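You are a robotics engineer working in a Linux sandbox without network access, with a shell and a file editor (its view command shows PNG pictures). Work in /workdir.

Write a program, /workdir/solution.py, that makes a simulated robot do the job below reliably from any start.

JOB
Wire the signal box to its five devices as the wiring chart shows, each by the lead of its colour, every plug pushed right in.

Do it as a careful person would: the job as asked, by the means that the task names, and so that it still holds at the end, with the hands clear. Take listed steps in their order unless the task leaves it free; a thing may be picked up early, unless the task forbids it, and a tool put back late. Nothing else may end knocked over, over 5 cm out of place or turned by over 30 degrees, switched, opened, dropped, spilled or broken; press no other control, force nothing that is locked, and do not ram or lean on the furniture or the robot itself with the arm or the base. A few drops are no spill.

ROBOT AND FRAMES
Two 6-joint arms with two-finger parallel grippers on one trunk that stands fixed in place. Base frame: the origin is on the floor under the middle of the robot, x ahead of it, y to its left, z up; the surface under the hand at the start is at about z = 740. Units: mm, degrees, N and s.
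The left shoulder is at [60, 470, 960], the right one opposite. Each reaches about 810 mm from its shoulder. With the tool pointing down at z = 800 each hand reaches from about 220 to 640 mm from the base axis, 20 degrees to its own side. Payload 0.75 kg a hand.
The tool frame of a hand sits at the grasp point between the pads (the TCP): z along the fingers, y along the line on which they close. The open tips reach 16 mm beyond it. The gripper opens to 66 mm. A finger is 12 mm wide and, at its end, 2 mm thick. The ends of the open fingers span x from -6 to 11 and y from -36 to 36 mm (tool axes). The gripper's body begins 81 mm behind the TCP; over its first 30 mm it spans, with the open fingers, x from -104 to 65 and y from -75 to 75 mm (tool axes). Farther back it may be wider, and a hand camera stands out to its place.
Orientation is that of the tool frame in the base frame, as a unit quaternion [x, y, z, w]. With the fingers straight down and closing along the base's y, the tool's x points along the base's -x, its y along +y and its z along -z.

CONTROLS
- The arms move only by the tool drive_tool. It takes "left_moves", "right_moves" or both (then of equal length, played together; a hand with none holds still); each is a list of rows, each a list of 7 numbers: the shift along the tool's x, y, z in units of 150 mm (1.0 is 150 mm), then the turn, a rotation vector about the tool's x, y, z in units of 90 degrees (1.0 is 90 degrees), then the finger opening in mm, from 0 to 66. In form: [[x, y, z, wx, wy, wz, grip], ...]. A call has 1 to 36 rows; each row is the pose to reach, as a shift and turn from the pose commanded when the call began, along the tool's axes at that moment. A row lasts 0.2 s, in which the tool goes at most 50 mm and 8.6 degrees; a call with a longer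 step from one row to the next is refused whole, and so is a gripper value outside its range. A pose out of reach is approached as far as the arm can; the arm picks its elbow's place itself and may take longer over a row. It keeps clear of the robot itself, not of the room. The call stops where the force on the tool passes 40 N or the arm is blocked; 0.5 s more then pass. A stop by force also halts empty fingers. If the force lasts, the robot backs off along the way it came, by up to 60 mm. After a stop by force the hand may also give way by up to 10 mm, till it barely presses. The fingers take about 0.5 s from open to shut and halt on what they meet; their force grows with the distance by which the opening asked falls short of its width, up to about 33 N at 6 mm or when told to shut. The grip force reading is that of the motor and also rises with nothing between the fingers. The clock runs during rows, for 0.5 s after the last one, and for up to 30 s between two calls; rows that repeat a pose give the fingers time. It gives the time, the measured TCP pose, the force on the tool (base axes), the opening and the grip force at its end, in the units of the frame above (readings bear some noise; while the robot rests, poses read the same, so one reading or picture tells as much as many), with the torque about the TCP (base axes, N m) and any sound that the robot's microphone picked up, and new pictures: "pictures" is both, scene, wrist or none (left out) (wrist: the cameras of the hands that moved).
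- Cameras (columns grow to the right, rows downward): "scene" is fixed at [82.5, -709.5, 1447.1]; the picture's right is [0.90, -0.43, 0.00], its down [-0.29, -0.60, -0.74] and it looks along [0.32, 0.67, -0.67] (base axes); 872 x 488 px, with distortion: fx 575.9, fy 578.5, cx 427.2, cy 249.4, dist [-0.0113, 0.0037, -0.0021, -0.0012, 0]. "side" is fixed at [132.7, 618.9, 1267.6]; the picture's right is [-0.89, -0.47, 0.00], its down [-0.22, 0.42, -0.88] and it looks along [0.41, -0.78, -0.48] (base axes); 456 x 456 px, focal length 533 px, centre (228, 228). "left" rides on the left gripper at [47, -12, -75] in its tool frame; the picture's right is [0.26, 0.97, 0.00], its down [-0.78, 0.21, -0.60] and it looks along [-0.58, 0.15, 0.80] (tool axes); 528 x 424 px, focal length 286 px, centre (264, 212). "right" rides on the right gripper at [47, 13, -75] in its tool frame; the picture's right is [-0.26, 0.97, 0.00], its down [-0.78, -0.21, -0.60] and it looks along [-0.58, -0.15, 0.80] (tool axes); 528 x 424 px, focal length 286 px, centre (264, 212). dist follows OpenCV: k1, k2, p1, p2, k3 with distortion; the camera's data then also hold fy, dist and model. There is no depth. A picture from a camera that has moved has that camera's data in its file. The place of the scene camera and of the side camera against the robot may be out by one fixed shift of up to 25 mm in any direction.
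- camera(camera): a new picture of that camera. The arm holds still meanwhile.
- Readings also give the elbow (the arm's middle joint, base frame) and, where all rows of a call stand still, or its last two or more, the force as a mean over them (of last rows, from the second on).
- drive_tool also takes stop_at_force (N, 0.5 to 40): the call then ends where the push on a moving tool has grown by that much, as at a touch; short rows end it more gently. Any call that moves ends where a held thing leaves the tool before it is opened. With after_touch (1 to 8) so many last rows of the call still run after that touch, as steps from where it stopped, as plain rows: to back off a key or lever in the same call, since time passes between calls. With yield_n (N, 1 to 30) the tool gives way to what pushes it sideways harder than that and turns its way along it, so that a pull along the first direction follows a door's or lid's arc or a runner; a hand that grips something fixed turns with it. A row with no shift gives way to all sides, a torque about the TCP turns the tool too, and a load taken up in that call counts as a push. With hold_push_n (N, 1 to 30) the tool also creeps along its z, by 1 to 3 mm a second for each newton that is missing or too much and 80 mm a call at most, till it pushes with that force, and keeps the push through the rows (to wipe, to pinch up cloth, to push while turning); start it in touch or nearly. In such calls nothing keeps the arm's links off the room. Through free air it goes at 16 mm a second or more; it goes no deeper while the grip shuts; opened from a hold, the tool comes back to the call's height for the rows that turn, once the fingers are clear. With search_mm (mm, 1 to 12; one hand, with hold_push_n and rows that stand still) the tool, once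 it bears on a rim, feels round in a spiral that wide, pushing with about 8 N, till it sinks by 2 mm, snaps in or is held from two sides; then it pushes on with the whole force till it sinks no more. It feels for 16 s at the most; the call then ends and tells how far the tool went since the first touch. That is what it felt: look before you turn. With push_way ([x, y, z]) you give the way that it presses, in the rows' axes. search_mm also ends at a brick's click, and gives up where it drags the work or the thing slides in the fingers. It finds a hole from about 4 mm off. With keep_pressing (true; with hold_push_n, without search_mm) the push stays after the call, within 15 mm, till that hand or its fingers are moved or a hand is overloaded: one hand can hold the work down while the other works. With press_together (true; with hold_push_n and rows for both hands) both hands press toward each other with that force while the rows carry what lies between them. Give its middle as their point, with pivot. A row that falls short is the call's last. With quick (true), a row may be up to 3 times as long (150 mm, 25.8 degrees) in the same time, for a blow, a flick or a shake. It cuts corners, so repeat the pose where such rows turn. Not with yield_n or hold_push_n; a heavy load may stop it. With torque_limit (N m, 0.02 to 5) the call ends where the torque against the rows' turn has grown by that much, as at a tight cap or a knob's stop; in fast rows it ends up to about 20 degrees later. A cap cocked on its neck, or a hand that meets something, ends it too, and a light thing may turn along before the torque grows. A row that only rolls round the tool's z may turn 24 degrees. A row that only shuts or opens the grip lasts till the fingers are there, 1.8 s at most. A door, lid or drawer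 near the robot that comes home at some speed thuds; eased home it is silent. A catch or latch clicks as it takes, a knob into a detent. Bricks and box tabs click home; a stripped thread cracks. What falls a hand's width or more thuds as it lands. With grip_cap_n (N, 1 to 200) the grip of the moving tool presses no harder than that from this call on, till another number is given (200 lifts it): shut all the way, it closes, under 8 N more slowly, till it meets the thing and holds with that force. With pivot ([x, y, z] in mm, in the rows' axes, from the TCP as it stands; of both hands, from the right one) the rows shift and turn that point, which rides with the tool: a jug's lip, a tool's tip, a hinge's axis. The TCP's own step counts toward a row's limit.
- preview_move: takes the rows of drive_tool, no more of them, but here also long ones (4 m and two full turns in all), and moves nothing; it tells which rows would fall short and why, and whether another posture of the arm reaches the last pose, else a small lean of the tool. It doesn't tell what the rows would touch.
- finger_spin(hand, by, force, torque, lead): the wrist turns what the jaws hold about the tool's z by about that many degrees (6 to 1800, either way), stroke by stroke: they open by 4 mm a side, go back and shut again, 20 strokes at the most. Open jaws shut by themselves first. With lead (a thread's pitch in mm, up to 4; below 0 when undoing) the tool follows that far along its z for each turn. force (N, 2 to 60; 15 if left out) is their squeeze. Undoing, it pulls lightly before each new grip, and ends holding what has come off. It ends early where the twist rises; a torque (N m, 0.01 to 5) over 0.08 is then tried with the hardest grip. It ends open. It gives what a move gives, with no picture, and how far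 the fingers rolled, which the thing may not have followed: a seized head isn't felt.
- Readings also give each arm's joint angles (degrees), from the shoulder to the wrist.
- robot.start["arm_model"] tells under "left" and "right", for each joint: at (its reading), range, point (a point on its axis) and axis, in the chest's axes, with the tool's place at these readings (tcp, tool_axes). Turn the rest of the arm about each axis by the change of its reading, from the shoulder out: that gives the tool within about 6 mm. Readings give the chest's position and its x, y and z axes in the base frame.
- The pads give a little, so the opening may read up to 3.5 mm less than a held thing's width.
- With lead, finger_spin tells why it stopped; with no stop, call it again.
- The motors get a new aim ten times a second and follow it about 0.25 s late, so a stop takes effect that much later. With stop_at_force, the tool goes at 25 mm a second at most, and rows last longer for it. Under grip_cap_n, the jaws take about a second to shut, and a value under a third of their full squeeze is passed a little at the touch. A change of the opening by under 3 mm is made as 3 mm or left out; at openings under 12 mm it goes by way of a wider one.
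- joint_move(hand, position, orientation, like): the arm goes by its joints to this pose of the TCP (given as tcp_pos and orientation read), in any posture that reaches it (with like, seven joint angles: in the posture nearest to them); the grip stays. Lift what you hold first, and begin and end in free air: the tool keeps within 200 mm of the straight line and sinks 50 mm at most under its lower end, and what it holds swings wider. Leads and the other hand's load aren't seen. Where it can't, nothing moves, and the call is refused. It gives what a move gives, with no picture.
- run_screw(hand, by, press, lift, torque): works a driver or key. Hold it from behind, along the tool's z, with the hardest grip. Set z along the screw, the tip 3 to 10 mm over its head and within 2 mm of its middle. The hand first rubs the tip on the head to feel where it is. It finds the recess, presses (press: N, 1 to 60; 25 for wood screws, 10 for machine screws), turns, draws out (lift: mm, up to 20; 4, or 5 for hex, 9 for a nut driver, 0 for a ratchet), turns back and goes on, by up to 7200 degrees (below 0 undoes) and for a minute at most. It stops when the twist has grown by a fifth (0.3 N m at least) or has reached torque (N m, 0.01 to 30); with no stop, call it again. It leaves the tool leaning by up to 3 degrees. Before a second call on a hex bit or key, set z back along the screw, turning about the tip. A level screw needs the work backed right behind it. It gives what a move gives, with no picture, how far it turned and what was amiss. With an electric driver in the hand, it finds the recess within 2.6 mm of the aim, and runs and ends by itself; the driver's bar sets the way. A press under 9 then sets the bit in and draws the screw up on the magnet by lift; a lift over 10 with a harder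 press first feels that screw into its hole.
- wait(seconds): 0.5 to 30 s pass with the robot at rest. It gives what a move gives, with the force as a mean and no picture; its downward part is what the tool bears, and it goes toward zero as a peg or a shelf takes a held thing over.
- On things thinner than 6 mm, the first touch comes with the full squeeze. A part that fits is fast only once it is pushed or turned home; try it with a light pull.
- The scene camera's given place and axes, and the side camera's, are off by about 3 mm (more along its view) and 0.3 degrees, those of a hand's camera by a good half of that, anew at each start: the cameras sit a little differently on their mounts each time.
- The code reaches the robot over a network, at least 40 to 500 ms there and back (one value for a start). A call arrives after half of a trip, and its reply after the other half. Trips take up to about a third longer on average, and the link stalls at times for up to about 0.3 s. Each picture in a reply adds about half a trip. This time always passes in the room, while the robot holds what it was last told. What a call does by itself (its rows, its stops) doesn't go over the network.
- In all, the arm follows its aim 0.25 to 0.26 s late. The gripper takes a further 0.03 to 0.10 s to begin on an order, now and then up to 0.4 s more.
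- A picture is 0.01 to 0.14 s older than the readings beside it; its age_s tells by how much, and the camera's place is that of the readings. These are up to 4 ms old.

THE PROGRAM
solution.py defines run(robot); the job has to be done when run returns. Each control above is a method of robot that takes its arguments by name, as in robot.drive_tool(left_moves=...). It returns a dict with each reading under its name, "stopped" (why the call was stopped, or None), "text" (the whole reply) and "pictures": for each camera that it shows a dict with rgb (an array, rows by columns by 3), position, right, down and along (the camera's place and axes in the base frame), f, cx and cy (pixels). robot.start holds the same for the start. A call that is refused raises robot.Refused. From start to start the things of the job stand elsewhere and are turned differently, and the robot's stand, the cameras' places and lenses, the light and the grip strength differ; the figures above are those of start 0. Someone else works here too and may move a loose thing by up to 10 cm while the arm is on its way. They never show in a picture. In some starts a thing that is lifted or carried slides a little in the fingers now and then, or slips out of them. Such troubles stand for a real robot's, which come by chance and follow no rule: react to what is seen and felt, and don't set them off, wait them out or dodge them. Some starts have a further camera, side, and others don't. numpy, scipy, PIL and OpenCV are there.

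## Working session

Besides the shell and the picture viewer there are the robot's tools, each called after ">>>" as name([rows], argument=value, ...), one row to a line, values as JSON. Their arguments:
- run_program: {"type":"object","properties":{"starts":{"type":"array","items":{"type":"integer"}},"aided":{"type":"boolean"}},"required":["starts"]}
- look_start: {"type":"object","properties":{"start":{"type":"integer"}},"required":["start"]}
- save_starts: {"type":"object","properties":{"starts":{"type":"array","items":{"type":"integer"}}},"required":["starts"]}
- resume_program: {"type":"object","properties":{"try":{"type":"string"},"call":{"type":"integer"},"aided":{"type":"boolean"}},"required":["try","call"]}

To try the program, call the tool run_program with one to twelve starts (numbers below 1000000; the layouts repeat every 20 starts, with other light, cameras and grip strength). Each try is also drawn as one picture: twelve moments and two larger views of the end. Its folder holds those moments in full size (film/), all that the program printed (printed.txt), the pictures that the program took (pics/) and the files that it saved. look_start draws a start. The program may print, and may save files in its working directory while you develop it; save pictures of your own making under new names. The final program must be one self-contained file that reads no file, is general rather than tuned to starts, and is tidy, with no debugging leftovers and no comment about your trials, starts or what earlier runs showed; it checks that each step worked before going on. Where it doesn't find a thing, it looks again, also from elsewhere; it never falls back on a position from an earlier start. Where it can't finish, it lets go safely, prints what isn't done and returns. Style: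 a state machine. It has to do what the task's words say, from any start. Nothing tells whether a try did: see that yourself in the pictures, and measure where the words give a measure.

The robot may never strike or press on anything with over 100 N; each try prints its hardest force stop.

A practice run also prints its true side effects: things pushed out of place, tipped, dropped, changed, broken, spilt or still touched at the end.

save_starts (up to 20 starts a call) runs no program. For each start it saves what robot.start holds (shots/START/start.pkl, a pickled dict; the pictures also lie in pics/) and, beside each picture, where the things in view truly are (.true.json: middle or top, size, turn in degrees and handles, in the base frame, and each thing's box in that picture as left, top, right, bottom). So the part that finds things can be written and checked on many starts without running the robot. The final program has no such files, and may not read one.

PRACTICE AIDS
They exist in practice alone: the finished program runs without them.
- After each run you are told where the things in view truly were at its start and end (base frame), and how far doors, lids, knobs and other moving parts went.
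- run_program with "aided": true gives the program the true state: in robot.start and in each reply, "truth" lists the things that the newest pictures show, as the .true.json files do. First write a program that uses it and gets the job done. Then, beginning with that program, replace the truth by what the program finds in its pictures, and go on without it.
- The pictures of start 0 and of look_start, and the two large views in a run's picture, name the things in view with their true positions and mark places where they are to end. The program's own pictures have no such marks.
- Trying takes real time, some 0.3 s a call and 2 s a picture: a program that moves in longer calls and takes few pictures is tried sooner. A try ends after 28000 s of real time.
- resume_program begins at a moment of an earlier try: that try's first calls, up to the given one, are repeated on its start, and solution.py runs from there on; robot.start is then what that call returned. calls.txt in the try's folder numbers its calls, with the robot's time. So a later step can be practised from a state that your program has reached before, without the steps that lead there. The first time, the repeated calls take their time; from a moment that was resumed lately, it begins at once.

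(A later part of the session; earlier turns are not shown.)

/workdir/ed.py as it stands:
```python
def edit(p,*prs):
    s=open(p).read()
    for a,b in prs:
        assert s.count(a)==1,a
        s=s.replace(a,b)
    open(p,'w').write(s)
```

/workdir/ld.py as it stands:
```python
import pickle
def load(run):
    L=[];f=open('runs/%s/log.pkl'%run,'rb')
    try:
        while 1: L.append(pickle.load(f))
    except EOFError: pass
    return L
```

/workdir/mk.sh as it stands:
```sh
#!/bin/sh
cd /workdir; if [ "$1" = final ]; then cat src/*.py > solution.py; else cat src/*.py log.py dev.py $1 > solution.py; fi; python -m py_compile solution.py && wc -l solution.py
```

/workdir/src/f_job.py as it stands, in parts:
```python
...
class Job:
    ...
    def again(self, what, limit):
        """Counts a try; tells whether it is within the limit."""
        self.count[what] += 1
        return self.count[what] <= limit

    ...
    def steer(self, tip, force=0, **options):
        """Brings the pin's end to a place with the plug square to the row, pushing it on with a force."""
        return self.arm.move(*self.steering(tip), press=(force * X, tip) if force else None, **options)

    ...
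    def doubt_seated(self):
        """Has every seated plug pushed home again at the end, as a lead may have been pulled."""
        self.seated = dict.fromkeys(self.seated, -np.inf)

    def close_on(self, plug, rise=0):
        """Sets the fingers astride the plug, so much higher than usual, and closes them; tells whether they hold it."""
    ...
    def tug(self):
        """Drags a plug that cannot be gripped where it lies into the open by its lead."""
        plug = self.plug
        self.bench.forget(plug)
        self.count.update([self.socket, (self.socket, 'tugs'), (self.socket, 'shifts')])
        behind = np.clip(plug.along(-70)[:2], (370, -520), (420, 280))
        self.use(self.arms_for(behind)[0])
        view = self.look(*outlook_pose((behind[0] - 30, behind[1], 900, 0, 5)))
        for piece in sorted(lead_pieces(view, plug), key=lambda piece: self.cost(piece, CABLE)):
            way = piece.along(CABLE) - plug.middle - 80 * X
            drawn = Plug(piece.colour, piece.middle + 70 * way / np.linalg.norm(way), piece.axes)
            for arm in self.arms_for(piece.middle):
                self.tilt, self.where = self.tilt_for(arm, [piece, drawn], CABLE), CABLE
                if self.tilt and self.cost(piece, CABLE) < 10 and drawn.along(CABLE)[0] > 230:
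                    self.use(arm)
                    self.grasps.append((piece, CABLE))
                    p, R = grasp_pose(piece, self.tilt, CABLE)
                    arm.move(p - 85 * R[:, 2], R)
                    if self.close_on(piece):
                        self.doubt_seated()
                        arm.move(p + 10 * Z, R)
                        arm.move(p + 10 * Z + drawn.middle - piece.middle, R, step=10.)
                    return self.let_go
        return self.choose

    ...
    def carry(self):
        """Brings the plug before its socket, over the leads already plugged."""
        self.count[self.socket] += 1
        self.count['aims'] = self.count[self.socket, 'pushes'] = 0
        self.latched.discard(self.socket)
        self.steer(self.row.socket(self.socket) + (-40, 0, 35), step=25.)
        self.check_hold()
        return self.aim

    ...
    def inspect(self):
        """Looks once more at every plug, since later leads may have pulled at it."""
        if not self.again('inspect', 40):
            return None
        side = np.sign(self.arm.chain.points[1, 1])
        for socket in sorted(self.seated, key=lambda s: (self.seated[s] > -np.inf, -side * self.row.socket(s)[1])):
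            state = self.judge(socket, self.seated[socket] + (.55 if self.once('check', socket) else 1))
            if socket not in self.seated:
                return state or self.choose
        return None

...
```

```bash
cd /workdir; cat > endx.py <<'E'
import glob,sys,numpy as np,collections
from ld import load
Y={'DOOR':150,'CHUCK':60,'1':-40,'2':-80,'3':-120,'4':-160,'5':-200,'AIR':-290,'LAMP':-365,'STOP':-440}
C=collections.Counter()
for d in sorted(sum((glob.glob('runs/%s*/log.pkl'%r) for r in sys.argv[1:]),[])):
    L=load(d[5:-8]);H={s:[] for s in Y}
    for i,(name,kw,r) in enumerate(L):
        for t in r.get('truth') or []:
            if t['name'].endswith('plug'):
                c=t['centre']
                for s,y in Y.items():
                    if c[0]>524 and abs(c[1]-y)<5 and abs(c[2]-782)<5:
                        if not H[s] or H[s][-1][1]!=c[0]: H[s].append((i,int(c[0])))
    for s,h in H.items():
        if h:
            C[h[-1][1]]+=1
            xs=[x for _,x in h]
            if xs[-1]<533 or min(xs)<533: print(d[5:-8],s,h)
print(C)
E
time python endx.py 023 025 026 027
```

```text
023_start39 DOOR [(290, 525), (291, 528), (292, 529), (294, 533), (295, 534), (296, 533)]
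023_start39 CHUCK [(318, 527), (319, 529), (320, 530), (321, 532), (322, 533)]
023_start39 1 [(195, 525), (196, 527), (197, 529), (198, 531), (199, 533), (200, 534), (201, 533)]
023_start39 2 [(57, 525), (59, 528), (60, 529), (62, 533)]
023_start39 3 [(261, 527), (262, 529), (263, 533), (264, 534), (265, 533)]
023_start39 4 [(85, 526), (86, 528), (87, 529), (88, 532), (89, 534), (91, 533)]
023_start39 5 [(165, 525), (166, 528), (167, 529), (169, 532), (170, 533), (171, 534), (172, 533)]
023_start39 AIR [(138, 526), (139, 528), (140, 529), (141, 533), (142, 534), (143, 533)]
023_start39 LAMP [(30, 526), (32, 527), (33, 529), (34, 532), (35, 534), (36, 533)]
023_start39 STOP [(112, 527), (113, 529), (114, 533), (115, 534), (116, 533)]
023_start44 DOOR [(267, 525), (268, 528), (269, 529), (270, 533)]
023_start44 CHUCK [(240, 525), (241, 528), (242, 529), (243, 533)]
023_start44 1 [(214, 525), (215, 528), (216, 529), (217, 533)]
023_start44 2 [(295, 525), (296, 527), (297, 528), (298, 532), (299, 533), (300, 534), (301, 533)]
023_start44 3 [(186, 527), (187, 529), (189, 532), (190, 533)]
023_start44 4 [(149, 527), (150, 529), (151, 533), (152, 534), (153, 533)]
023_start44 5 [(27, 526), (28, 528), (29, 529), (30, 534), (32, 533)]
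023_start44 AIR [(52, 525), (53, 527), (54, 529), (55, 533), (56, 534), (291, 533)]
023_start44 LAMP [(122, 525), (123, 527), (124, 528), (125, 529), (126, 533)]
023_start44 STOP [(77, 525), (78, 527), (79, 529), (80, 533), (81, 534), (145, 533)]
023_start47 DOOR [(324, 525), (325, 528), (326, 529), (327, 532), (328, 533)]
023_start47 CHUCK [(297, 525), (298, 528), (299, 529), (300, 530), (301, 533)]
023_start47 1 [(269, 525), (270, 527), (271, 529), (272, 530), (273, 531), (274, 533)]
023_start47 2 [(148, 526), (149, 528), (150, 529), (153, 533)]
023_start47 3 [(243, 526), (244, 528), (245, 532), (246, 533)]
023_start47 4 [(41, 525), (42, 528), (43, 529), (45, 532), (46, 533)]
023_start47 5 [(201, 525), (202, 527), (206, 529), (207, 530), (208, 532), (220, 533)]
023_start47 AIR [(69, 526), (70, 527), (71, 528), (72, 529), (73, 533)]
023_start47 LAMP [(96, 526), (97, 529), (99, 533), (100, 534), (102, 533)]
023_start47 STOP [(176, 526), (177, 529), (178, 533), (179, 534), (180, 533)]
023_start49 DOOR [(214, 527), (215, 529), (216, 533)]
023_start49 CHUCK [(186, 525), (187, 527), (188, 529), (190, 533)]
023_start49 1 [(157, 525), (158, 528), (159, 529), (161, 531), (162, 533)]
023_start49 2 [(264, 525), (271, 527), (272, 529), (274, 530), (275, 533), (276, 534), (329, 533)]
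023_start49 3 [(298, 525), (299, 528), (300, 529), (302, 530), (317, 532)]
023_start49 4 [(54, 525), (55, 528), (56, 529), (57, 533)]
023_start49 5 [(341, 527), (342, 528), (343, 533), (344, 534)]
023_start49 AIR [(28, 525), (29, 527), (30, 529), (31, 532), (32, 533)]
023_start49 LAMP [(108, 526), (109, 528), (110, 529), (111, 533), (112, 534), (113, 533)]
023_start49 STOP [(83, 527), (84, 529), (85, 532), (86, 534), (87, 533)]
023_start52 DOOR [(235, 525), (236, 528), (237, 529), (239, 533), (240, 534), (241, 533), (252, 532), (355, 533)]
023_start52 CHUCK [(264, 526), (265, 528), (266, 529), (267, 533)]
023_start52 1 [(209, 527), (210, 528), (211, 529), (212, 533)]
023_start52 2 [(290, 525), (291, 526), (292, 528), (293, 529), (294, 533)]
023_start52 3 [(180, 525), (181, 528), (183, 529), (184, 533), (185, 534), (254, 533)]
023_start52 4 [(98, 527), (99, 529), (101, 530), (102, 533)]
023_start52 5 [(153, 525), (154, 526), (155, 528), (156, 529), (157, 533)]
023_start52 AIR [(44, 525), (46, 528), (47, 529), (48, 533)]
023_start52 LAMP [(71, 525), (72, 528), (73, 529), (74, 533)]
023_start52 STOP [(126, 526), (127, 528), (128, 531), (129, 533), (130, 534), (131, 533)]
023_start54 DOOR [(109, 525), (110, 528), (112, 530), (113, 533)]
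023_start54 CHUCK [(136, 525), (137, 528), (138, 529), (139, 533)]
023_start54 1 [(81, 525), (82, 528), (83, 529), (85, 533)]
023_start54 2 [(164, 525), (165, 527), (166, 528), (167, 529), (168, 533)]
023_start54 3 [(54, 525), (55, 528), (56, 529), (57, 533)]
023_start54 4 [(307, 525), (308, 528), (309, 529), (310, 532), (311, 533), (312, 534), (313, 533)]
023_start54 5 [(27, 525), (28, 527), (29, 529), (30, 530), (31, 533), (249, 532), (253, 531), (328, 533)]
023_start54 AIR [(191, 525), (192, 528), (193, 529), (194, 533)]
023_start54 LAMP [(281, 525), (282, 528), (283, 529), (284, 533), (285, 534), (286, 533)]
023_start54 STOP [(217, 525), (218, 528), (219, 530), (220, 533)]
023_start55 DOOR [(377, 526), (378, 528), (379, 529), (380, 533)]
023_start55 CHUCK [(276, 525), (277, 528), (278, 529), (279, 531), (280, 533), (281, 534), (282, 533)]
023_start55 1 [(229, 525), (230, 528), (231, 529), (232, 533)]
023_start55 2 [(46, 525), (47, 526), (48, 527), (49, 529), (50, 532), (51, 533)]
023_start55 3 [(324, 525), (325, 528), (326, 529), (328, 531), (329, 533)]
023_start55 4 [(100, 525), (101, 528), (102, 529), (103, 533)]
023_start55 5 [(183, 525), (184, 529), (186, 533), (187, 534), (188, 533)]
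023_start55 AIR [(74, 525), (75, 528), (76, 529), (77, 533), (78, 534), (79, 533)]
023_start55 LAMP [(153, 525), (154, 528), (155, 529), (156, 530), (157, 532), (158, 533)]
023_start55 STOP [(127, 525), (128, 528), (129, 529), (130, 533), (131, 534), (184, 533)]
023_start57 DOOR [(386, 527), (387, 528), (388, 529), (389, 533)]
023_start57 CHUCK [(219, 526), (220, 527), (221, 529), (222, 533)]
023_start57 1 [(192, 528), (193, 529), (195, 533)]
023_start57 2 [(28, 526), (29, 528), (30, 529), (31, 533), (32, 534), (51, 533)]
023_start57 3 [(437, 525), (438, 528), (440, 530), (441, 533)]
023_start57 4 [(82, 526), (83, 528), (84, 532), (85, 534), (247, 533)]
023_start57 5 [(259, 525), (260, 526), (261, 529), (263, 530), (264, 533), (265, 534), (296, 533)]
023_start57 AIR [(55, 526), (56, 528), (57, 530), (58, 531), (59, 533)]
023_start57 LAMP [(137, 525), (138, 528), (139, 529), (140, 533), (141, 534), (323, 533), (456, 534)]
023_start57 STOP [(108, 525), (110, 527), (111, 529), (113, 532), (114, 534)]
023_start59 DOOR [(288, 525), (289, 528), (290, 529), (291, 533), (292, 534), (293, 533)]
023_start59 CHUCK [(358, 525), (359, 528), (360, 529), (361, 532), (362, 534), (364, 533)]
023_start59 1 [(192, 525), (193, 528), (194, 529), (195, 533)]
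023_start59 2 [(58, 525), (59, 528), (60, 529), (61, 532), (62, 533)]
023_start59 3 [(258, 525), (259, 527), (260, 529), (261, 532), (262, 533)]
023_start59 4 [(84, 525), (85, 528), (86, 529), (87, 533), (88, 534), (89, 533)]
023_start59 5 [(164, 527), (165, 528), (166, 529), (167, 533)]
023_start59 AIR [(137, 526), (138, 529), (139, 531), (140, 533)]
023_start59 LAMP [(31, 525), (32, 526), (33, 529), (34, 532), (35, 534), (104, 533)]
023_start59 STOP [(111, 525), (112, 528), (113, 530), (114, 534), (116, 533)]
023_start73 DOOR [(28, 525), (29, 528), (30, 529), (31, 531), (32, 534), (34, 533), (280, 532), (281, 531), (331, 530), (338, 527), (344, 526), (516, 525), (517, 527), (519, 528), (523, 527), (533, 528), (534, 529), (536, 533)]
023_start73 CHUCK [(303, 526), (304, 528), (305, 529), (308, 532), (309, 533), (353, 532), (355, 531), (432, 533)]
023_start73 1 [(377, 525), (378, 528), (379, 533)]
023_start73 2 [(255, 527), (256, 528), (257, 529), (259, 532), (260, 533)]
023_start73 3 [(228, 526), (229, 528), (230, 529), (231, 533), (232, 534), (318, 533)]
023_start73 4 [(145, 526), (146, 528), (147, 529), (148, 532), (149, 533)]
023_start73 5 [(198, 526), (199, 528), (200, 529), (201, 533)]
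023_start73 AIR [(56, 525), (57, 528), (58, 529), (59, 533)]
023_start73 LAMP [(100, 526), (101, 528), (102, 531), (103, 533)]
023_start73 STOP [(172, 526), (173, 528), (174, 529), (175, 532), (176, 533)]
023_start79 DOOR [(444, 526), (445, 527), (446, 529), (447, 533)]
023_start79 CHUCK [(418, 525), (419, 528), (420, 531), (421, 533)]
023_start79 1 [(242, 525), (243, 528), (244, 529), (248, 530), (250, 529), (268, 528), (279, 529), (294, 530), (520, 525), (521, 528), (522, 530), (523, 533)]
023_start79 2 [(56, 525), (63, 526), (64, 528), (65, 529), (67, 531), (68, 533)]
023_start79 3 [(473, 526), (474, 528), (475, 529), (476, 533), (477, 534), (493, 533)]
023_start79 4 [(110, 527), (111, 528), (112, 529), (113, 533)]
023_start79 5 [(214, 526), (215, 528), (216, 529), (217, 533), (218, 534), (219, 533)]
023_start79 AIR [(187, 527), (188, 529), (189, 533)]
023_start79 LAMP [(30, 525), (31, 527), (32, 529), (33, 533), (34, 534), (35, 533)]
023_start79 STOP [(137, 525), (161, 527), (162, 529), (163, 533), (164, 534), (166, 533)]
023_start81 DOOR [(260, 526), (261, 528), (262, 529), (263, 532), (264, 533)]
023_start81 CHUCK [(288, 525), (289, 528), (290, 529), (291, 530), (292, 533)]
023_start81 1 [(200, 525), (201, 528), (202, 529), (203, 533)]
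023_start81 2 [(337, 525), (338, 528), (339, 529), (340, 533)]
023_start81 3 [(228, 525), (229, 528), (230, 529), (232, 530), (233, 533)]
023_start81 4 [(27, 525), (28, 528), (29, 529), (31, 532), (32, 533)]
023_start81 5 [(135, 526), (136, 528), (137, 529), (138, 532), (139, 533)]
023_start81 AIR [(81, 526), (82, 529), (85, 533)]
023_start81 LAMP [(108, 526), (109, 527), (110, 529), (111, 533)]
023_start81 STOP [(55, 526), (56, 528), (57, 529), (58, 533), (59, 534), (61, 533)]
025_start1000 DOOR [(109, 525), (110, 528), (111, 529), (112, 532), (113, 533)]
025_start1000 CHUCK [(310, 525), (311, 528), (312, 530), (313, 533)]
025_start1000 1 [(82, 525), (83, 528), (84, 529), (86, 533)]
025_start1000 2 [(137, 525), (138, 528), (139, 529), (141, 530), (142, 533)]
025_start1000 3 [(53, 525), (54, 527), (55, 529), (57, 531), (58, 533)]
025_start1000 4 [(165, 525), (166, 528), (167, 529), (168, 533)]
025_start1000 5 [(26, 525), (27, 528), (28, 529), (29, 530), (30, 532), (31, 533)]
025_start1000 AIR [(192, 525), (193, 528), (194, 529), (195, 533), (196, 534), (251, 533)]
025_start1000 LAMP [(264, 527), (265, 529), (266, 533), (267, 534)]
025_start1000 STOP [(218, 526), (219, 528), (220, 529), (221, 533), (376, 534), (377, 533)]
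025_start1002 DOOR [(119, 527), (120, 529), (121, 532), (122, 533)]
025_start1002 CHUCK [(145, 525), (146, 528), (147, 529), (149, 533), (150, 534), (151, 533)]
025_start1002 1 [(90, 525), (91, 527), (92, 528), (93, 529), (94, 530), (95, 533)]
025_start1002 2 [(175, 525), (176, 526), (177, 528), (178, 529), (179, 533), (180, 534), (181, 533)]
025_start1002 3 [(62, 525), (63, 528), (64, 529), (66, 533)]
025_start1002 4 [(249, 525), (251, 528), (252, 529), (253, 532), (254, 533)]
025_start1002 5 [(32, 525), (33, 527), (34, 528), (37, 529), (39, 533)]
025_start1002 AIR [(202, 525), (205, 526), (206, 528), (207, 529), (208, 531), (209, 533)]
025_start1002 LAMP [(324, 526), (325, 528), (326, 529), (327, 533), (328, 534), (329, 533)]
025_start1002 STOP [(278, 525), (279, 528), (280, 529), (281, 532), (282, 534)]
026_start200 DOOR [(101, 527), (102, 528), (103, 529), (104, 533)]
026_start200 CHUCK [(127, 525), (128, 528), (129, 529), (130, 533)]
026_start200 1 [(74, 526), (75, 528), (76, 529), (77, 533)]
026_start200 2 [(154, 525), (155, 528), (156, 529), (159, 532), (160, 533)]
026_start200 3 [(46, 527), (47, 528), (48, 529), (49, 532), (50, 533)]
026_start200 4 [(183, 525), (184, 528), (185, 529), (188, 532), (189, 533)]
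026_start200 5 [(296, 525), (297, 527), (298, 528), (299, 532), (300, 533)]
026_start200 AIR [(212, 525), (213, 528), (214, 529), (215, 533)]
026_start200 LAMP [(266, 525), (267, 528), (268, 529), (269, 531), (270, 533)]
026_start200 STOP [(238, 526), (239, 528), (240, 529), (241, 533), (242, 534), (243, 533)]
026_start201 DOOR [(305, 525), (306, 528), (307, 529), (308, 532), (309, 533)]
026_start201 CHUCK [(380, 525), (381, 527), (382, 528), (383, 529), (384, 533)]
026_start201 1 [(332, 525), (333, 528), (334, 529), (340, 528), (408, 525), (410, 528), (411, 529), (412, 530), (413, 533)]
026_start201 2 [(151, 525), (152, 527), (154, 529), (155, 533), (156, 534), (157, 533), (505, 534), (506, 533)]
026_start201 3 [(278, 528), (279, 529), (280, 533)]
026_start201 4 [(27, 525), (28, 528), (29, 529), (30, 533)]
026_start201 5 [(126, 526), (127, 529), (128, 533)]
026_start201 AIR [(198, 527), (201, 528), (213, 527), (215, 529), (216, 532), (217, 533)]
026_start201 LAMP [(98, 525), (99, 528), (100, 529), (101, 532), (102, 534), (125, 533)]
026_start201 STOP [(54, 526), (55, 528), (56, 532), (57, 533), (58, 534), (59, 533)]
026_start202 DOOR [(186, 526), (187, 528), (188, 529), (189, 532), (190, 534), (192, 533), (510, 534), (511, 533)]
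026_start202 CHUCK [(213, 526), (214, 529), (215, 533), (216, 534), (217, 533)]
026_start202 1 [(159, 526), (160, 527), (161, 528), (162, 529), (163, 533)]
026_start202 2 [(348, 525), (349, 528), (350, 529), (351, 533)]
026_start202 3 [(133, 528), (134, 529), (135, 533)]
026_start202 4 [(78, 525), (79, 527), (80, 529), (82, 533), (325, 531), (470, 533)]
026_start202 5 [(51, 525), (52, 527), (53, 528), (54, 531), (55, 533), (457, 534), (458, 533)]
026_start202 AIR [(300, 526), (301, 528), (302, 529), (303, 533), (304, 534), (305, 533), (440, 526), (441, 528), (442, 529), (443, 533)]
026_start202 LAMP [(26, 525), (27, 528), (28, 532), (29, 533), (264, 532), (391, 525), (392, 527), (393, 528), (394, 529), (395, 531), (396, 533)]
026_start202 STOP [(106, 525), (107, 528), (108, 529), (109, 533), (110, 534), (111, 533), (321, 532), (325, 530), (365, 533)]
026_start203 DOOR [(238, 525), (239, 527), (240, 529), (241, 532), (242, 533)]
026_start203 CHUCK [(264, 525), (265, 527), (266, 529), (267, 533)]
026_start203 1 [(211, 526), (212, 528), (213, 532), (214, 533)]
026_start203 2 [(127, 525), (128, 527), (129, 529), (132, 533)]
026_start203 3 [(183, 526), (184, 528), (185, 529), (187, 533)]
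026_start203 4 [(54, 525), (55, 528), (57, 532), (58, 533)]
026_start203 5 [(155, 526), (156, 528), (157, 529), (159, 533)]
026_start203 AIR [(315, 525), (316, 527), (317, 528), (318, 529), (320, 531), (321, 533)]
026_start203 LAMP [(27, 526), (28, 528), (29, 532), (30, 534), (33, 533)]
026_start203 STOP [(82, 525), (83, 528), (84, 529), (85, 533)]
026_start205 DOOR [(82, 526), (83, 528), (85, 529), (86, 534), (88, 533), (372, 534), (373, 533)]
026_start205 CHUCK [(307, 525), (308, 528), (310, 529), (311, 533)]
026_start205 1 [(230, 525), (231, 526), (232, 527), (233, 529), (236, 532), (237, 533)]
026_start205 2 [(343, 525), (344, 527), (345, 529), (347, 530), (348, 531), (349, 533)]
026_start205 3 [(261, 526), (262, 528), (263, 529), (266, 530), (281, 532), (282, 533)]
026_start205 4 [(155, 525), (156, 528), (157, 529), (158, 532), (159, 533)]
026_start205 5 [(181, 525), (182, 528), (183, 529), (184, 533)]
026_start205 AIR [(54, 525), (55, 527), (56, 528), (57, 531), (58, 534), (60, 533)]
026_start205 LAMP [(128, 526), (129, 528), (130, 532), (131, 533)]
026_start205 STOP [(28, 527), (29, 529), (30, 532), (31, 533)]
026_start208 DOOR [(147, 526), (148, 528), (149, 529), (150, 532), (151, 533)]
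026_start208 CHUCK [(278, 525), (279, 528), (280, 532), (281, 533)]
026_start208 1 [(250, 525), (251, 528), (252, 529), (253, 533)]
026_start208 2 [(175, 527), (176, 529), (178, 534)]
026_start208 3 [(119, 525), (120, 528), (122, 529), (123, 533)]
026_start208 4 [(40, 526), (41, 529), (43, 533), (44, 534), (54, 533)]
026_start208 5 [(92, 525), (93, 528), (94, 529), (96, 532), (97, 534)]
026_start208 AIR [(325, 526), (326, 528), (327, 529), (328, 532), (329, 534)]
026_start208 LAMP [(66, 526), (67, 528), (68, 530), (69, 534)]
026_start208 STOP [(203, 528), (204, 529), (205, 533), (206, 534)]
026_start209 DOOR [(29, 526), (30, 528), (31, 529), (32, 533)]
026_start209 CHUCK [(299, 527), (300, 528), (301, 529), (302, 533)]
026_start209 1 [(194, 525), (195, 528), (196, 530), (197, 533)]
026_start209 2 [(249, 525), (251, 526), (252, 529), (253, 530), (254, 533), (255, 534), (256, 533)]
026_start209 3 [(222, 527), (223, 529), (224, 533)]
026_start209 4 [(82, 525), (83, 528), (84, 529), (86, 532), (87, 534), (88, 533)]
026_start209 5 [(166, 526), (167, 528), (168, 529), (169, 533), (170, 534), (171, 533)]
026_start209 AIR [(56, 525), (57, 528), (58, 531), (59, 533)]
026_start209 LAMP [(136, 526), (137, 528), (138, 529), (139, 533), (140, 534), (141, 533)]
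026_start209 STOP [(110, 526), (111, 528), (112, 529), (113, 533), (114, 534), (115, 533)]
026_start213 DOOR [(27, 525), (28, 527), (29, 529), (30, 530), (31, 533), (32, 534), (34, 533), (450, 526), (451, 528), (452, 529), (453, 531), (454, 533)]
026_start213 CHUCK [(398, 525), (399, 527), (400, 528), (401, 529), (402, 533), (403, 534), (404, 533)]
026_start213 1 [(372, 525), (373, 529), (375, 533)]
026_start213 2 [(296, 525), (297, 528), (298, 529), (299, 533)]
026_start213 3 [(235, 526), (236, 527), (237, 528), (238, 529), (239, 533), (240, 534), (283, 533)]
026_start213 4 [(322, 525), (323, 527), (324, 529), (325, 532), (326, 533)]
026_start213 5 [(126, 526), (127, 528), (128, 529), (129, 533), (305, 532), (469, 534), (470, 533)]
026_start213 AIR [(56, 525), (57, 528), (58, 532), (59, 533)]
026_start213 LAMP [(99, 525), (100, 527), (101, 529), (102, 533), (103, 534), (104, 533), (273, 532), (304, 531), (495, 533)]
026_start213 STOP [(156, 526), (157, 527), (158, 529), (159, 533)]
026_start217 DOOR [(450, 525), (451, 527), (452, 528), (453, 529), (454, 533)]
026_start217 CHUCK [(258, 526), (259, 527), (260, 529), (261, 532), (262, 533)]
026_start217 1 [(232, 527), (233, 529), (235, 533)]
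026_start217 2 [(28, 525), (29, 527), (30, 528), (31, 529), (32, 533), (33, 534), (34, 533)]
026_start217 3 [(344, 526), (345, 527), (346, 529), (365, 525), (366, 526), (368, 528), (369, 533)]
026_start217 4 [(55, 526), (56, 528), (57, 529), (58, 531), (59, 533)]
026_start217 5 [(204, 526), (205, 529), (206, 532), (207, 534), (208, 533), (386, 532), (387, 531), (388, 530), (561, 533)]
026_start217 AIR [(87, 525), (89, 526), (101, 528), (102, 530), (103, 532), (104, 533), (548, 534), (550, 533)]
026_start217 LAMP [(175, 526), (176, 528), (177, 531), (178, 533), (387, 532), (388, 531), (535, 533)]
026_start217 STOP [(148, 528), (149, 529), (151, 531), (152, 533), (509, 531), (510, 530), (517, 529), (519, 531), (520, 533)]
026_start219 DOOR [(293, 525), (294, 528), (295, 529), (296, 531), (297, 533), (298, 534), (299, 533)]
026_start219 CHUCK [(336, 525), (337, 528), (338, 529), (355, 533)]
026_start219 1 [(200, 526), (201, 528), (202, 532), (203, 533), (372, 534), (373, 533)]
026_start219 2 [(59, 525), (60, 526), (65, 527), (66, 529), (67, 533)]
026_start219 3 [(264, 525), (266, 528), (267, 529), (268, 533)]
026_start219 4 [(90, 526), (91, 528), (92, 529), (93, 533), (94, 534), (109, 533)]
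026_start219 5 [(170, 525), (171, 526), (172, 529), (174, 533)]
026_start219 AIR [(144, 526), (145, 528), (146, 532), (147, 534), (148, 533)]
026_start219 LAMP [(32, 525), (33, 526), (34, 528), (35, 529), (36, 533), (37, 534), (38, 533)]
026_start219 STOP [(117, 525), (118, 526), (119, 528), (120, 529), (121, 534), (163, 533)]
026_start220 DOOR [(229, 525), (230, 527), (231, 528), (232, 529), (233, 533), (234, 534), (235, 533)]
026_start220 CHUCK [(280, 525), (281, 527), (282, 528), (283, 530), (284, 533)]
026_start220 1 [(73, 525), (74, 528), (75, 529), (76, 532), (77, 533), (78, 534), (79, 533)]
026_start220 2 [(101, 525), (102, 528), (103, 529), (104, 530), (105, 533)]
026_start220 3 [(44, 525), (45, 528), (46, 529), (48, 532), (49, 533)]
026_start220 4 [(128, 526), (129, 528), (130, 529), (131, 533)]
026_start220 5 [(308, 525), (309, 527), (310, 529), (311, 533)]
026_start220 AIR [(155, 527), (156, 529), (158, 533)]
026_start220 LAMP [(334, 525), (335, 526), (336, 529), (338, 533), (339, 534), (341, 533)]
026_start220 STOP [(180, 525), (181, 528), (182, 530), (183, 533)]
026_start222 DOOR [(244, 527), (245, 528), (246, 529), (247, 533)]
026_start222 CHUCK [(270, 525), (271, 527), (272, 528), (273, 529), (274, 533)]
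026_start222 1 [(218, 525), (219, 528), (220, 529), (221, 533)]
026_start222 2 [(355, 527), (356, 529), (358, 533)]
026_start222 3 [(176, 525), (177, 527), (178, 528), (179, 527), (191, 525), (192, 528), (194, 533), (471, 534), (472, 533)]
026_start222 4 [(100, 526), (101, 528), (102, 529), (103, 533), (318, 532), (456, 533)]
026_start222 5 [(72, 525), (73, 527), (74, 528), (75, 529), (76, 531), (77, 533), (445, 534), (446, 533)]
026_start222 AIR [(401, 525), (402, 528), (403, 529), (404, 532), (405, 533)]
026_start222 LAMP [(26, 525), (45, 526), (46, 528), (47, 529), (49, 533), (326, 532), (432, 533)]
026_start222 STOP [(127, 525), (128, 528), (129, 529), (130, 533), (317, 532), (318, 531), (419, 533)]
027_start223 DOOR [(254, 525), (255, 527), (256, 529), (257, 533)]
027_start223 CHUCK [(357, 526), (358, 529), (359, 533), (360, 534), (361, 533)]
027_start223 1 [(228, 526), (229, 529), (230, 533)]
027_start223 2 [(45, 525), (46, 528), (47, 529), (50, 533), (51, 534), (52, 533)]
027_start223 3 [(199, 525), (200, 528), (201, 529), (204, 533)]
027_start223 4 [(145, 527), (146, 529), (147, 533)]
027_start223 5 [(73, 525), (74, 528), (75, 529), (76, 532), (77, 533)]
027_start223 AIR [(296, 526), (297, 528), (298, 529), (299, 532), (300, 533), (439, 534), (440, 533)]
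027_start223 LAMP [(118, 525), (119, 528), (120, 529), (121, 533), (426, 534), (427, 533)]
027_start223 STOP [(171, 525), (172, 527), (173, 529), (174, 532), (175, 533)]
027_start242 DOOR [(106, 525), (107, 528), (108, 529), (109, 533)]
027_start242 CHUCK [(133, 527), (134, 528), (135, 529), (136, 533)]
027_start242 1 [(79, 525), (80, 528), (81, 529), (82, 531), (83, 533), (84, 534), (85, 533)]
027_start242 2 [(162, 526), (163, 528), (164, 529), (165, 530), (166, 533), (167, 534), (168, 533)]
027_start242 3 [(52, 525), (53, 528), (54, 529), (55, 533)]
027_start242 4 [(242, 526), (243, 529), (245, 533)]
027_start242 5 [(25, 525), (26, 527), (27, 529), (28, 531), (29, 533)]
027_start242 AIR [(190, 526), (191, 528), (192, 529), (193, 533)]
027_start242 LAMP [(296, 526), (297, 528), (298, 530), (299, 533), (300, 534), (301, 533)]
027_start242 STOP [(268, 525), (271, 527), (272, 529), (273, 532), (274, 533)]
027_start243 DOOR [(254, 527), (255, 528), (256, 532), (257, 533)]
027_start243 CHUCK [(279, 525), (280, 528), (281, 529), (283, 533)]
027_start243 1 [(226, 525), (227, 528), (228, 529), (229, 532), (230, 533)]
027_start243 2 [(45, 526), (46, 528), (47, 529), (50, 534)]
027_start243 3 [(199, 525), (200, 528), (201, 529), (202, 534)]
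027_start243 4 [(147, 525), (148, 528), (149, 529), (150, 532), (151, 533)]
027_start243 5 [(74, 527), (75, 529), (76, 532), (77, 533)]
027_start243 AIR [(307, 525), (308, 528), (309, 529), (310, 530), (311, 534)]
027_start243 LAMP [(118, 525), (119, 528), (120, 529), (121, 533), (122, 534)]
027_start243 STOP [(174, 526), (175, 528), (176, 532), (177, 534)]
027_start262 DOOR [(107, 527), (108, 529), (109, 533), (110, 534), (111, 533)]
027_start262 CHUCK [(133, 527), (134, 529), (135, 531), (136, 533)]
027_start262 1 [(82, 527), (83, 528), (84, 532), (85, 533)]
027_start262 2 [(166, 525), (167, 528), (168, 530), (169, 532), (170, 533), (287, 532), (330, 533)]
027_start262 3 [(53, 525), (54, 528), (55, 529), (56, 533)]
027_start262 4 [(240, 526), (241, 528), (242, 529), (243, 533)]
027_start262 5 [(27, 525), (28, 528), (29, 529), (30, 533), (31, 534), (32, 533)]
027_start262 AIR [(194, 526), (195, 528), (196, 532), (197, 533), (198, 534), (216, 533)]
027_start262 LAMP [(293, 525), (294, 526), (295, 529), (296, 533), (297, 534), (299, 533)]
027_start262 STOP [(267, 525), (268, 528), (269, 529), (270, 533), (271, 534)]
027_start263 DOOR [(249, 525), (250, 528), (251, 529), (252, 531), (253, 534), (255, 533)]
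027_start263 CHUCK [(276, 525), (277, 528), (278, 530), (279, 533)]
027_start263 1 [(222, 525), (223, 528), (224, 529), (225, 533)]
027_start263 2 [(45, 525), (46, 528), (47, 529), (48, 533), (49, 534), (59, 533)]
027_start263 3 [(195, 527), (196, 529), (198, 533)]
027_start263 4 [(141, 525), (142, 528), (143, 529), (144, 533), (145, 534), (146, 533)]
027_start263 5 [(71, 525), (72, 527), (73, 529), (74, 533), (75, 534), (83, 533), (89, 532), (325, 533)]
027_start263 AIR [(304, 525), (305, 528), (306, 529), (307, 530), (308, 532), (309, 533)]
027_start263 LAMP [(115, 526), (116, 528), (117, 529), (118, 533)]
027_start263 STOP [(168, 525), (169, 528), (170, 529), (171, 534), (173, 533)]
027_start282 DOOR [(140, 526), (141, 528), (142, 529), (144, 533)]
027_start282 CHUCK [(167, 525), (168, 527), (169, 529), (170, 533)]
027_start282 1 [(114, 527), (115, 528), (116, 531), (117, 533), (119, 534)]
027_start282 2 [(197, 527), (198, 529), (199, 533), (317, 532), (363, 533)]
027_start282 3 [(55, 525), (56, 527), (57, 528), (59, 529), (70, 526), (71, 528), (72, 529), (74, 531), (77, 532), (89, 533)]
027_start282 4 [(270, 525), (271, 528), (272, 529), (273, 530), (274, 533), (275, 534), (276, 533)]
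027_start282 5 [(28, 526), (29, 528), (30, 529), (32, 533)]
027_start282 AIR [(223, 525), (224, 527), (225, 528), (226, 529), (227, 533)]
027_start282 LAMP [(324, 525), (325, 528), (326, 529), (327, 533)]
027_start282 STOP [(298, 526), (299, 527), (300, 531), (301, 533)]
027_start302 DOOR [(106, 525), (107, 527), (108, 529), (111, 532), (112, 534), (113, 533)]
027_start302 CHUCK [(134, 525), (135, 528), (136, 529), (138, 531), (139, 533)]
027_start302 1 [(80, 525), (81, 528), (82, 529), (83, 530), (84, 533)]
027_start302 2 [(166, 527), (167, 529), (168, 533), (286, 532)]
027_start302 3 [(52, 525), (53, 528), (54, 529), (55, 530), (56, 533)]
027_start302 4 [(239, 525), (240, 527), (241, 528), (242, 532), (243, 533)]
027_start302 5 [(26, 525), (27, 528), (28, 529), (29, 533), (30, 534), (32, 533)]
027_start302 AIR [(192, 525), (193, 527), (194, 529), (195, 532), (196, 533), (197, 534), (198, 533)]
027_start302 LAMP [(293, 527), (294, 529), (295, 533), (296, 534), (297, 533)]
027_start302 STOP [(266, 525), (267, 527), (268, 528), (269, 529), (270, 533), (271, 534), (273, 533)]
027_start322 DOOR [(107, 526), (108, 528), (109, 529), (110, 533), (111, 534), (113, 533)]
027_start322 CHUCK [(134, 527), (135, 528), (136, 529), (137, 533)]
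027_start322 1 [(80, 525), (81, 526), (82, 529), (83, 531), (84, 533)]
027_start322 2 [(164, 525), (165, 527), (166, 528), (167, 529), (169, 530), (170, 533), (293, 532), (371, 534), (372, 533)]
027_start322 3 [(53, 525), (54, 528), (55, 529), (56, 533)]
027_start322 4 [(246, 525), (247, 527), (248, 529), (249, 530), (250, 533)]
027_start322 5 [(26, 526), (27, 528), (28, 529), (30, 533), (31, 534), (33, 533)]
027_start322 AIR [(194, 525), (195, 528), (196, 529), (197, 533), (198, 534), (199, 533)]
027_start322 LAMP [(300, 525), (301, 527), (302, 528), (303, 529), (315, 525), (316, 529), (317, 532), (318, 533)]
027_start322 STOP [(274, 525), (275, 527), (276, 529), (277, 533)]
Counter({533: 321, 534: 17, 532: 2})
real	0m4.234s
user	0m2.568s
sys	0m1.442s
```

```bash
cd /workdir; cp -r src old/src_ctx9a; python - <<'E'
from ed import edit
edit('src/f_job.py',
("""                    if self.close_on(piece):
                        self.doubt_seated()
""","""                    if self.close_on(piece):
"""),
("""        self.latched.discard(self.socket)
        self.steer(""","""        self.latched.discard(self.socket)
        self.doubt_seated()
        self.steer("""),
('''"""Has every seated plug pushed home again at the end, as a lead may have been pulled."""''',
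 '''"""Has every seated plug pushed home again at the end, as its lead may get pulled."""'''),
('''        """Looks once more at every plug, since later leads may have pulled at it."""
        if not self.again('inspect', 40):''','''        """Has the doubted plugs pushed home, then looks once more at every plug."""
        if not self.again('inspect', 60):'''))
E
./mk.sh
```

```text
1536 solution.py
```

>>> run_program(starts=[302,304,306,307,310,311], aided=true)

```text
start 302: the program ran to its end; ended at 780 s after 440 calls; force stops 0; side effects: none; picture: runs/028_start302/film.png
truly, at the start (base frame, mm): green lead middle [290.0, 190.0, 743.0]; green plug middle [422.0, 167.0, 748.0], turned -114.0 degrees; green plug middle [396.0, 107.0, 748.0], turned -114.0 degrees; yellow lead middle [351.0, 26.0, 743.0]; yellow plug middle [476.0, 75.0, 748.0], turned -83.0 degrees; yellow plug middle [484.0, 9.0, 748.0], turned -83.0 degrees; blue lead middle [360.0, -271.0, 744.0]; blue plug middle [490.0, -245.0, 748.0], turned -93.0 degrees; blue plug middle [491.0, -302.0, 748.0], turned -90.0 degrees; orange lead middle [352.0, -210.0, 744.0]; orange plug middle [462.0, -132.0, 748.0], turned -68.0 degrees; orange plug middle [484.0, -192.0, 748.0], turned -69.0 degrees; red lead middle [370.0, -457.0, 743.0]; red plug middle [498.0, -417.0, 748.0], turned -87.0 degrees; red plug middle [502.0, -483.0, 748.0], turned -87.0 degrees
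truly, at the end (base frame, mm): green lead middle [406.0, 9.0, 762.0]; green plug middle [533.0, 60.0, 782.0], turned -90.0 degrees; green plug middle [533.0, -40.0, 782.0], turned -90.0 degrees; yellow lead middle [425.0, 15.0, 761.0]; yellow plug middle [533.0, 150.0, 782.0], turned -90.0 degrees; yellow plug middle [533.0, -120.0, 782.0], turned -90.0 degrees; blue lead middle [414.0, -185.0, 762.0]; blue plug middle [533.0, -80.0, 782.0], turned -90.0 degrees; blue plug middle [533.0, -290.0, 782.0], turned -90.0 degrees; orange lead middle [410.0, -279.0, 759.0]; orange plug middle [534.0, -200.0, 782.0], turned -90.0 degrees; orange plug middle [533.0, -365.0, 782.0], turned -90.0 degrees; red lead middle [425.0, -299.0, 767.0]; red plug middle [533.0, -160.0, 782.0], turned -90.0 degrees; red plug middle [533.0, -440.0, 782.0], turned -90.0 degrees
END 10 441 calls

start 304: the program ran to its end; ended at 729 s after 433 calls; force stops 0; side effects: none; picture: runs/028_start304/film.png
truly, at the start (base frame, mm): green lead middle [332.0, 94.0, 743.0]; green plug middle [430.0, 192.0, 748.0], turned -58.0 degrees; green plug middle [457.0, 131.0, 748.0], turned -58.0 degrees; yellow lead middle [290.0, -20.0, 743.0]; yellow plug middle [421.0, 18.0, 748.0], turned -83.0 degrees; yellow plug middle [417.0, -24.0, 748.0], turned -82.0 degrees; blue lead middle [284.0, -265.0, 743.0]; blue plug middle [393.0, -186.0, 748.0], turned -68.0 degrees; blue plug middle [418.0, -247.0, 748.0], turned -68.0 degrees; orange lead middle [332.0, -133.0, 743.0]; orange plug middle [455.0, -113.0, 748.0], turned -83.0 degrees; orange plug middle [462.0, -178.0, 748.0], turned -84.0 degrees; red lead middle [359.0, -400.0, 743.0]; red plug middle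 [483.0, -349.0, 748.0], turned -82.0 degrees; red plug middle [492.0, -414.0, 748.0], turned -82.0 degrees; wiring chart middle [754.0, -142.0, 908.0], turned -95.0 degrees
truly, at the end (base frame, mm): green lead middle [406.0, 11.0, 762.0]; green plug middle [533.0, 60.0, 782.0], turned -90.0 degrees; green plug middle [533.0, -40.0, 782.0], turned -90.0 degrees; yellow lead middle [424.0, 15.0, 764.0]; yellow plug middle [533.0, 150.0, 782.0], turned -90.0 degrees; yellow plug middle [533.0, -120.0, 782.0], turned -90.0 degrees; blue lead middle [414.0, -187.0, 761.0]; blue plug middle [533.0, -80.0, 782.0], turned -90.0 degrees; blue plug middle [534.0, -290.0, 782.0], turned -90.0 degrees; orange lead middle [432.0, -288.0, 774.0]; orange plug middle [533.0, -200.0, 782.0], turned -89.0 degrees; orange plug middle [534.0, -365.0, 782.0], turned -90.0 degrees; red lead middle [427.0, -300.0, 762.0]; red plug middle [533.0, -160.0, 782.0], turned -90.0 degrees; red plug middle [533.0, -440.0, 782.0], turned -90.0 degrees
END 10 434 calls

start 306: the program ran to its end; ended at 947 s after 564 calls; force stops 0; side effects: none; picture: runs/028_start306/film.png
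truly, at the start (base frame, mm): green lead middle [345.0, 233.0, 743.0]; green plug middle [476.0, 202.0, 748.0], turned -117.0 degrees; green plug middle [446.0, 144.0, 748.0], turned -117.0 degrees; yellow lead middle [356.0, 77.0, 743.0]; yellow plug middle [490.0, 67.0, 748.0], turned -109.0 degrees; yellow plug middle [469.0, 4.0, 748.0], turned -109.0 degrees; blue lead middle [305.0, -237.0, 743.0]; blue plug middle [438.0, -221.0, 748.0], turned -97.0 degrees; blue plug middle [430.0, -286.0, 748.0], turned -97.0 degrees; orange lead middle [331.0, -24.0, 743.0]; orange plug middle [463.0, -47.0, 748.0], turned -114.0 degrees; orange plug middle [436.0, -107.0, 748.0], turned -114.0 degrees; red lead middle [275.0, -402.0, 743.0]; red plug middle [389.0, -331.0, 748.0], turned -72.0 degrees; red plug middle [409.0, -393.0, 748.0], turned -72.0 degrees; wiring chart middle [746.0, -106.0, 908.0], turned -89.0 degrees
truly, at the end (base frame, mm): green lead middle [405.0, 11.0, 762.0]; green plug middle [533.0, 60.0, 782.0], turned -91.0 degrees; green plug middle [533.0, -39.0, 782.0], turned -93.0 degrees; yellow lead middle [425.0, 14.0, 760.0]; yellow plug middle [533.0, 150.0, 782.0], turned -89.0 degrees; yellow plug middle [533.0, -120.0, 782.0], turned -90.0 degrees; blue lead middle [438.0, -191.0, 768.0]; blue plug middle [533.0, -290.0, 782.0], turned -90.0 degrees; blue plug middle [533.0, -80.0, 782.0], turned -90.0 degrees; orange lead middle [410.0, -279.0, 758.0]; orange plug middle [534.0, -200.0, 782.0], turned -90.0 degrees; orange plug middle [533.0, -365.0, 782.0], turned -90.0 degrees; red lead middle [425.0, -300.0, 765.0]; red plug middle [533.0, -160.0, 782.0], turned -90.0 degrees; red plug middle [533.0, -440.0, 782.0], turned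 -92.0 degrees
END 10 565 calls

start 307: the program ran to its end; ended at 931 s after 549 calls; force stops 0; side effects: none; picture: runs/028_start307/film.png
truly, at the start (base frame, mm): green lead middle [364.0, 86.0, 743.0]; green plug middle [459.0, 184.0, 748.0], turned -58.0 degrees; green plug middle [491.0, 126.0, 748.0], turned -57.0 degrees; yellow lead middle [323.0, -9.0, 743.0]; yellow plug middle [454.0, 21.0, 748.0], turned -88.0 degrees; yellow plug middle [452.0, -28.0, 748.0], turned -88.0 degrees; blue lead middle [338.0, -248.0, 743.0]; blue plug middle [469.0, -231.0, 748.0], turned -98.0 degrees; blue plug middle [466.0, -297.0, 748.0], turned -96.0 degrees; orange lead middle [315.0, -89.0, 743.0]; orange plug middle [448.0, -72.0, 748.0], turned -97.0 degrees; orange plug middle [440.0, -138.0, 748.0], turned -97.0 degrees; red lead middle [304.0, -369.0, 743.0]; red plug middle [438.0, -361.0, 748.0], turned -102.0 degrees; red plug middle [425.0, -426.0, 748.0], turned -102.0 degrees
truly, at the end (base frame, mm): green lead middle [406.0, 12.0, 761.0]; green plug middle [533.0, 60.0, 782.0], turned -90.0 degrees; green plug middle [533.0, -40.0, 782.0], turned -90.0 degrees; yellow lead middle [424.0, 14.0, 765.0]; yellow plug middle [533.0, 150.0, 782.0], turned -90.0 degrees; yellow plug middle [533.0, -120.0, 782.0], turned -89.0 degrees; blue lead middle [414.0, -189.0, 760.0]; blue plug middle [533.0, -80.0, 781.0], turned -89.0 degrees; blue plug middle [533.0, -290.0, 782.0], turned -90.0 degrees; orange lead middle [409.0, -282.0, 761.0]; orange plug middle [534.0, -200.0, 782.0], turned -90.0 degrees; orange plug middle [533.0, -365.0, 782.0], turned -90.0 degrees; red lead middle [427.0, -300.0, 761.0]; red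 plug middle [533.0, -160.0, 782.0], turned -90.0 degrees; red plug middle [533.0, -440.0, 782.0], turned -91.0 degrees
END 10 550 calls

start 310: the program ran to its end; ended at 941 s after 519 calls; force stops 0; side effects: none; picture: runs/028_start310/film.png
truly, at the start (base frame, mm): green lead middle [354.0, 142.0, 745.0]; green plug middle [460.0, 226.0, 748.0], turned -67.0 degrees; green plug middle [485.0, 167.0, 748.0], turned -60.0 degrees; yellow lead middle [332.0, 121.0, 745.0]; yellow plug middle [468.0, 96.0, 748.0], turned -111.0 degrees; yellow plug middle [431.0, 32.0, 748.0], turned -116.0 degrees; blue lead middle [287.0, -305.0, 744.0]; blue plug middle [391.0, -220.0, 748.0], turned -69.0 degrees; blue plug middle [421.0, -282.0, 748.0], turned -65.0 degrees; orange lead middle [371.0, -11.0, 743.0]; orange plug middle [505.0, -14.0, 748.0], turned -105.0 degrees; orange plug middle [488.0, -77.0, 748.0], turned -105.0 degrees; red lead middle [282.0, -318.0, 746.0]; red plug middle [405.0, -371.0, 748.0], turned -128.0 degrees; red plug middle [366.0, -424.0, 748.0], turned -129.0 degrees
truly, at the end (base frame, mm): green lead middle [407.0, 17.0, 758.0]; green plug middle [533.0, 60.0, 781.0], turned -91.0 degrees; green plug middle [533.0, -39.0, 783.0], turned -91.0 degrees; yellow lead middle [425.0, 14.0, 763.0]; yellow plug middle [533.0, 150.0, 782.0], turned -90.0 degrees; yellow plug middle [534.0, -120.0, 782.0], turned -90.0 degrees; blue lead middle [438.0, -229.0, 759.0]; blue plug middle [533.0, -80.0, 782.0], turned -89.0 degrees; blue plug middle [533.0, -290.0, 782.0], turned -90.0 degrees; orange lead middle [409.0, -280.0, 761.0]; orange plug middle [533.0, -200.0, 782.0], turned -90.0 degrees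; orange plug middle [533.0, -365.0, 782.0], turned -90.0 degrees; red lead middle [449.0, -288.0, 769.0]; red plug middle [533.0, -440.0, 782.0], turned -91.0 degrees; red plug middle [533.0, -160.0, 782.0], turned -89.0 degrees
END 10 520 calls

start 311: the program ran to its end; ended at 734 s after 467 calls; force stops 0; side effects: none; picture: runs/028_start311/film.png
truly, at the start (base frame, mm): green lead middle [288.0, 163.0, 743.0]; green plug middle [420.0, 189.0, 748.0], turned -93.0 degrees; green plug middle [417.0, 123.0, 748.0], turned -93.0 degrees; yellow lead middle [361.0, 0.0, 743.0]; yellow plug middle [489.0, 42.0, 748.0], turned -86.0 degrees; yellow plug middle [493.0, -24.0, 748.0], turned -86.0 degrees; blue lead middle [339.0, -236.0, 743.0]; blue plug middle [471.0, -265.0, 748.0], turned -116.0 degrees; blue plug middle [441.0, -324.0, 748.0], turned -116.0 degrees; orange lead middle [324.0, -111.0, 743.0]; orange plug middle [458.0, -93.0, 748.0], turned -97.0 degrees; orange plug middle [450.0, -159.0, 748.0], turned -97.0 degrees; red lead middle [335.0, -394.0, 743.0]; red plug middle [466.0, -365.0, 748.0], turned -92.0 degrees; red plug middle [464.0, -431.0, 748.0], turned -92.0 degrees; wiring chart middle [767.0, -123.0, 908.0], turned -82.0 degrees
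truly, at the end (base frame, mm): green lead middle [406.0, 8.0, 763.0]; green plug middle [533.0, 60.0, 782.0], turned -89.0 degrees; green plug middle [533.0, -40.0, 782.0], turned -90.0 degrees; yellow lead middle [425.0, 15.0, 761.0]; yellow plug middle [533.0, 150.0, 782.0], turned -90.0 degrees; yellow plug middle [533.0, -120.0, 782.0], turned -90.0 degrees; blue lead middle [422.0, -209.0, 764.0]; blue plug middle [533.0, -80.0, 782.0], turned -89.0 degrees; blue plug middle [533.0, -290.0, 782.0], turned -90.0 degrees; orange lead middle [415.0, -256.0, 766.0]; orange plug middle [533.0, -200.0, 782.0], turned -90.0 degrees; orange plug middle [533.0, -365.0, 782.0], turned -91.0 degrees; red lead middle [431.0, -281.0, 767.0]; red plug middle [533.0, -160.0, 782.0], turned -90.0 degrees; red plug middle [533.0, -440.0, 782.0], turned -91.0 degrees
END 10 468 calls
```

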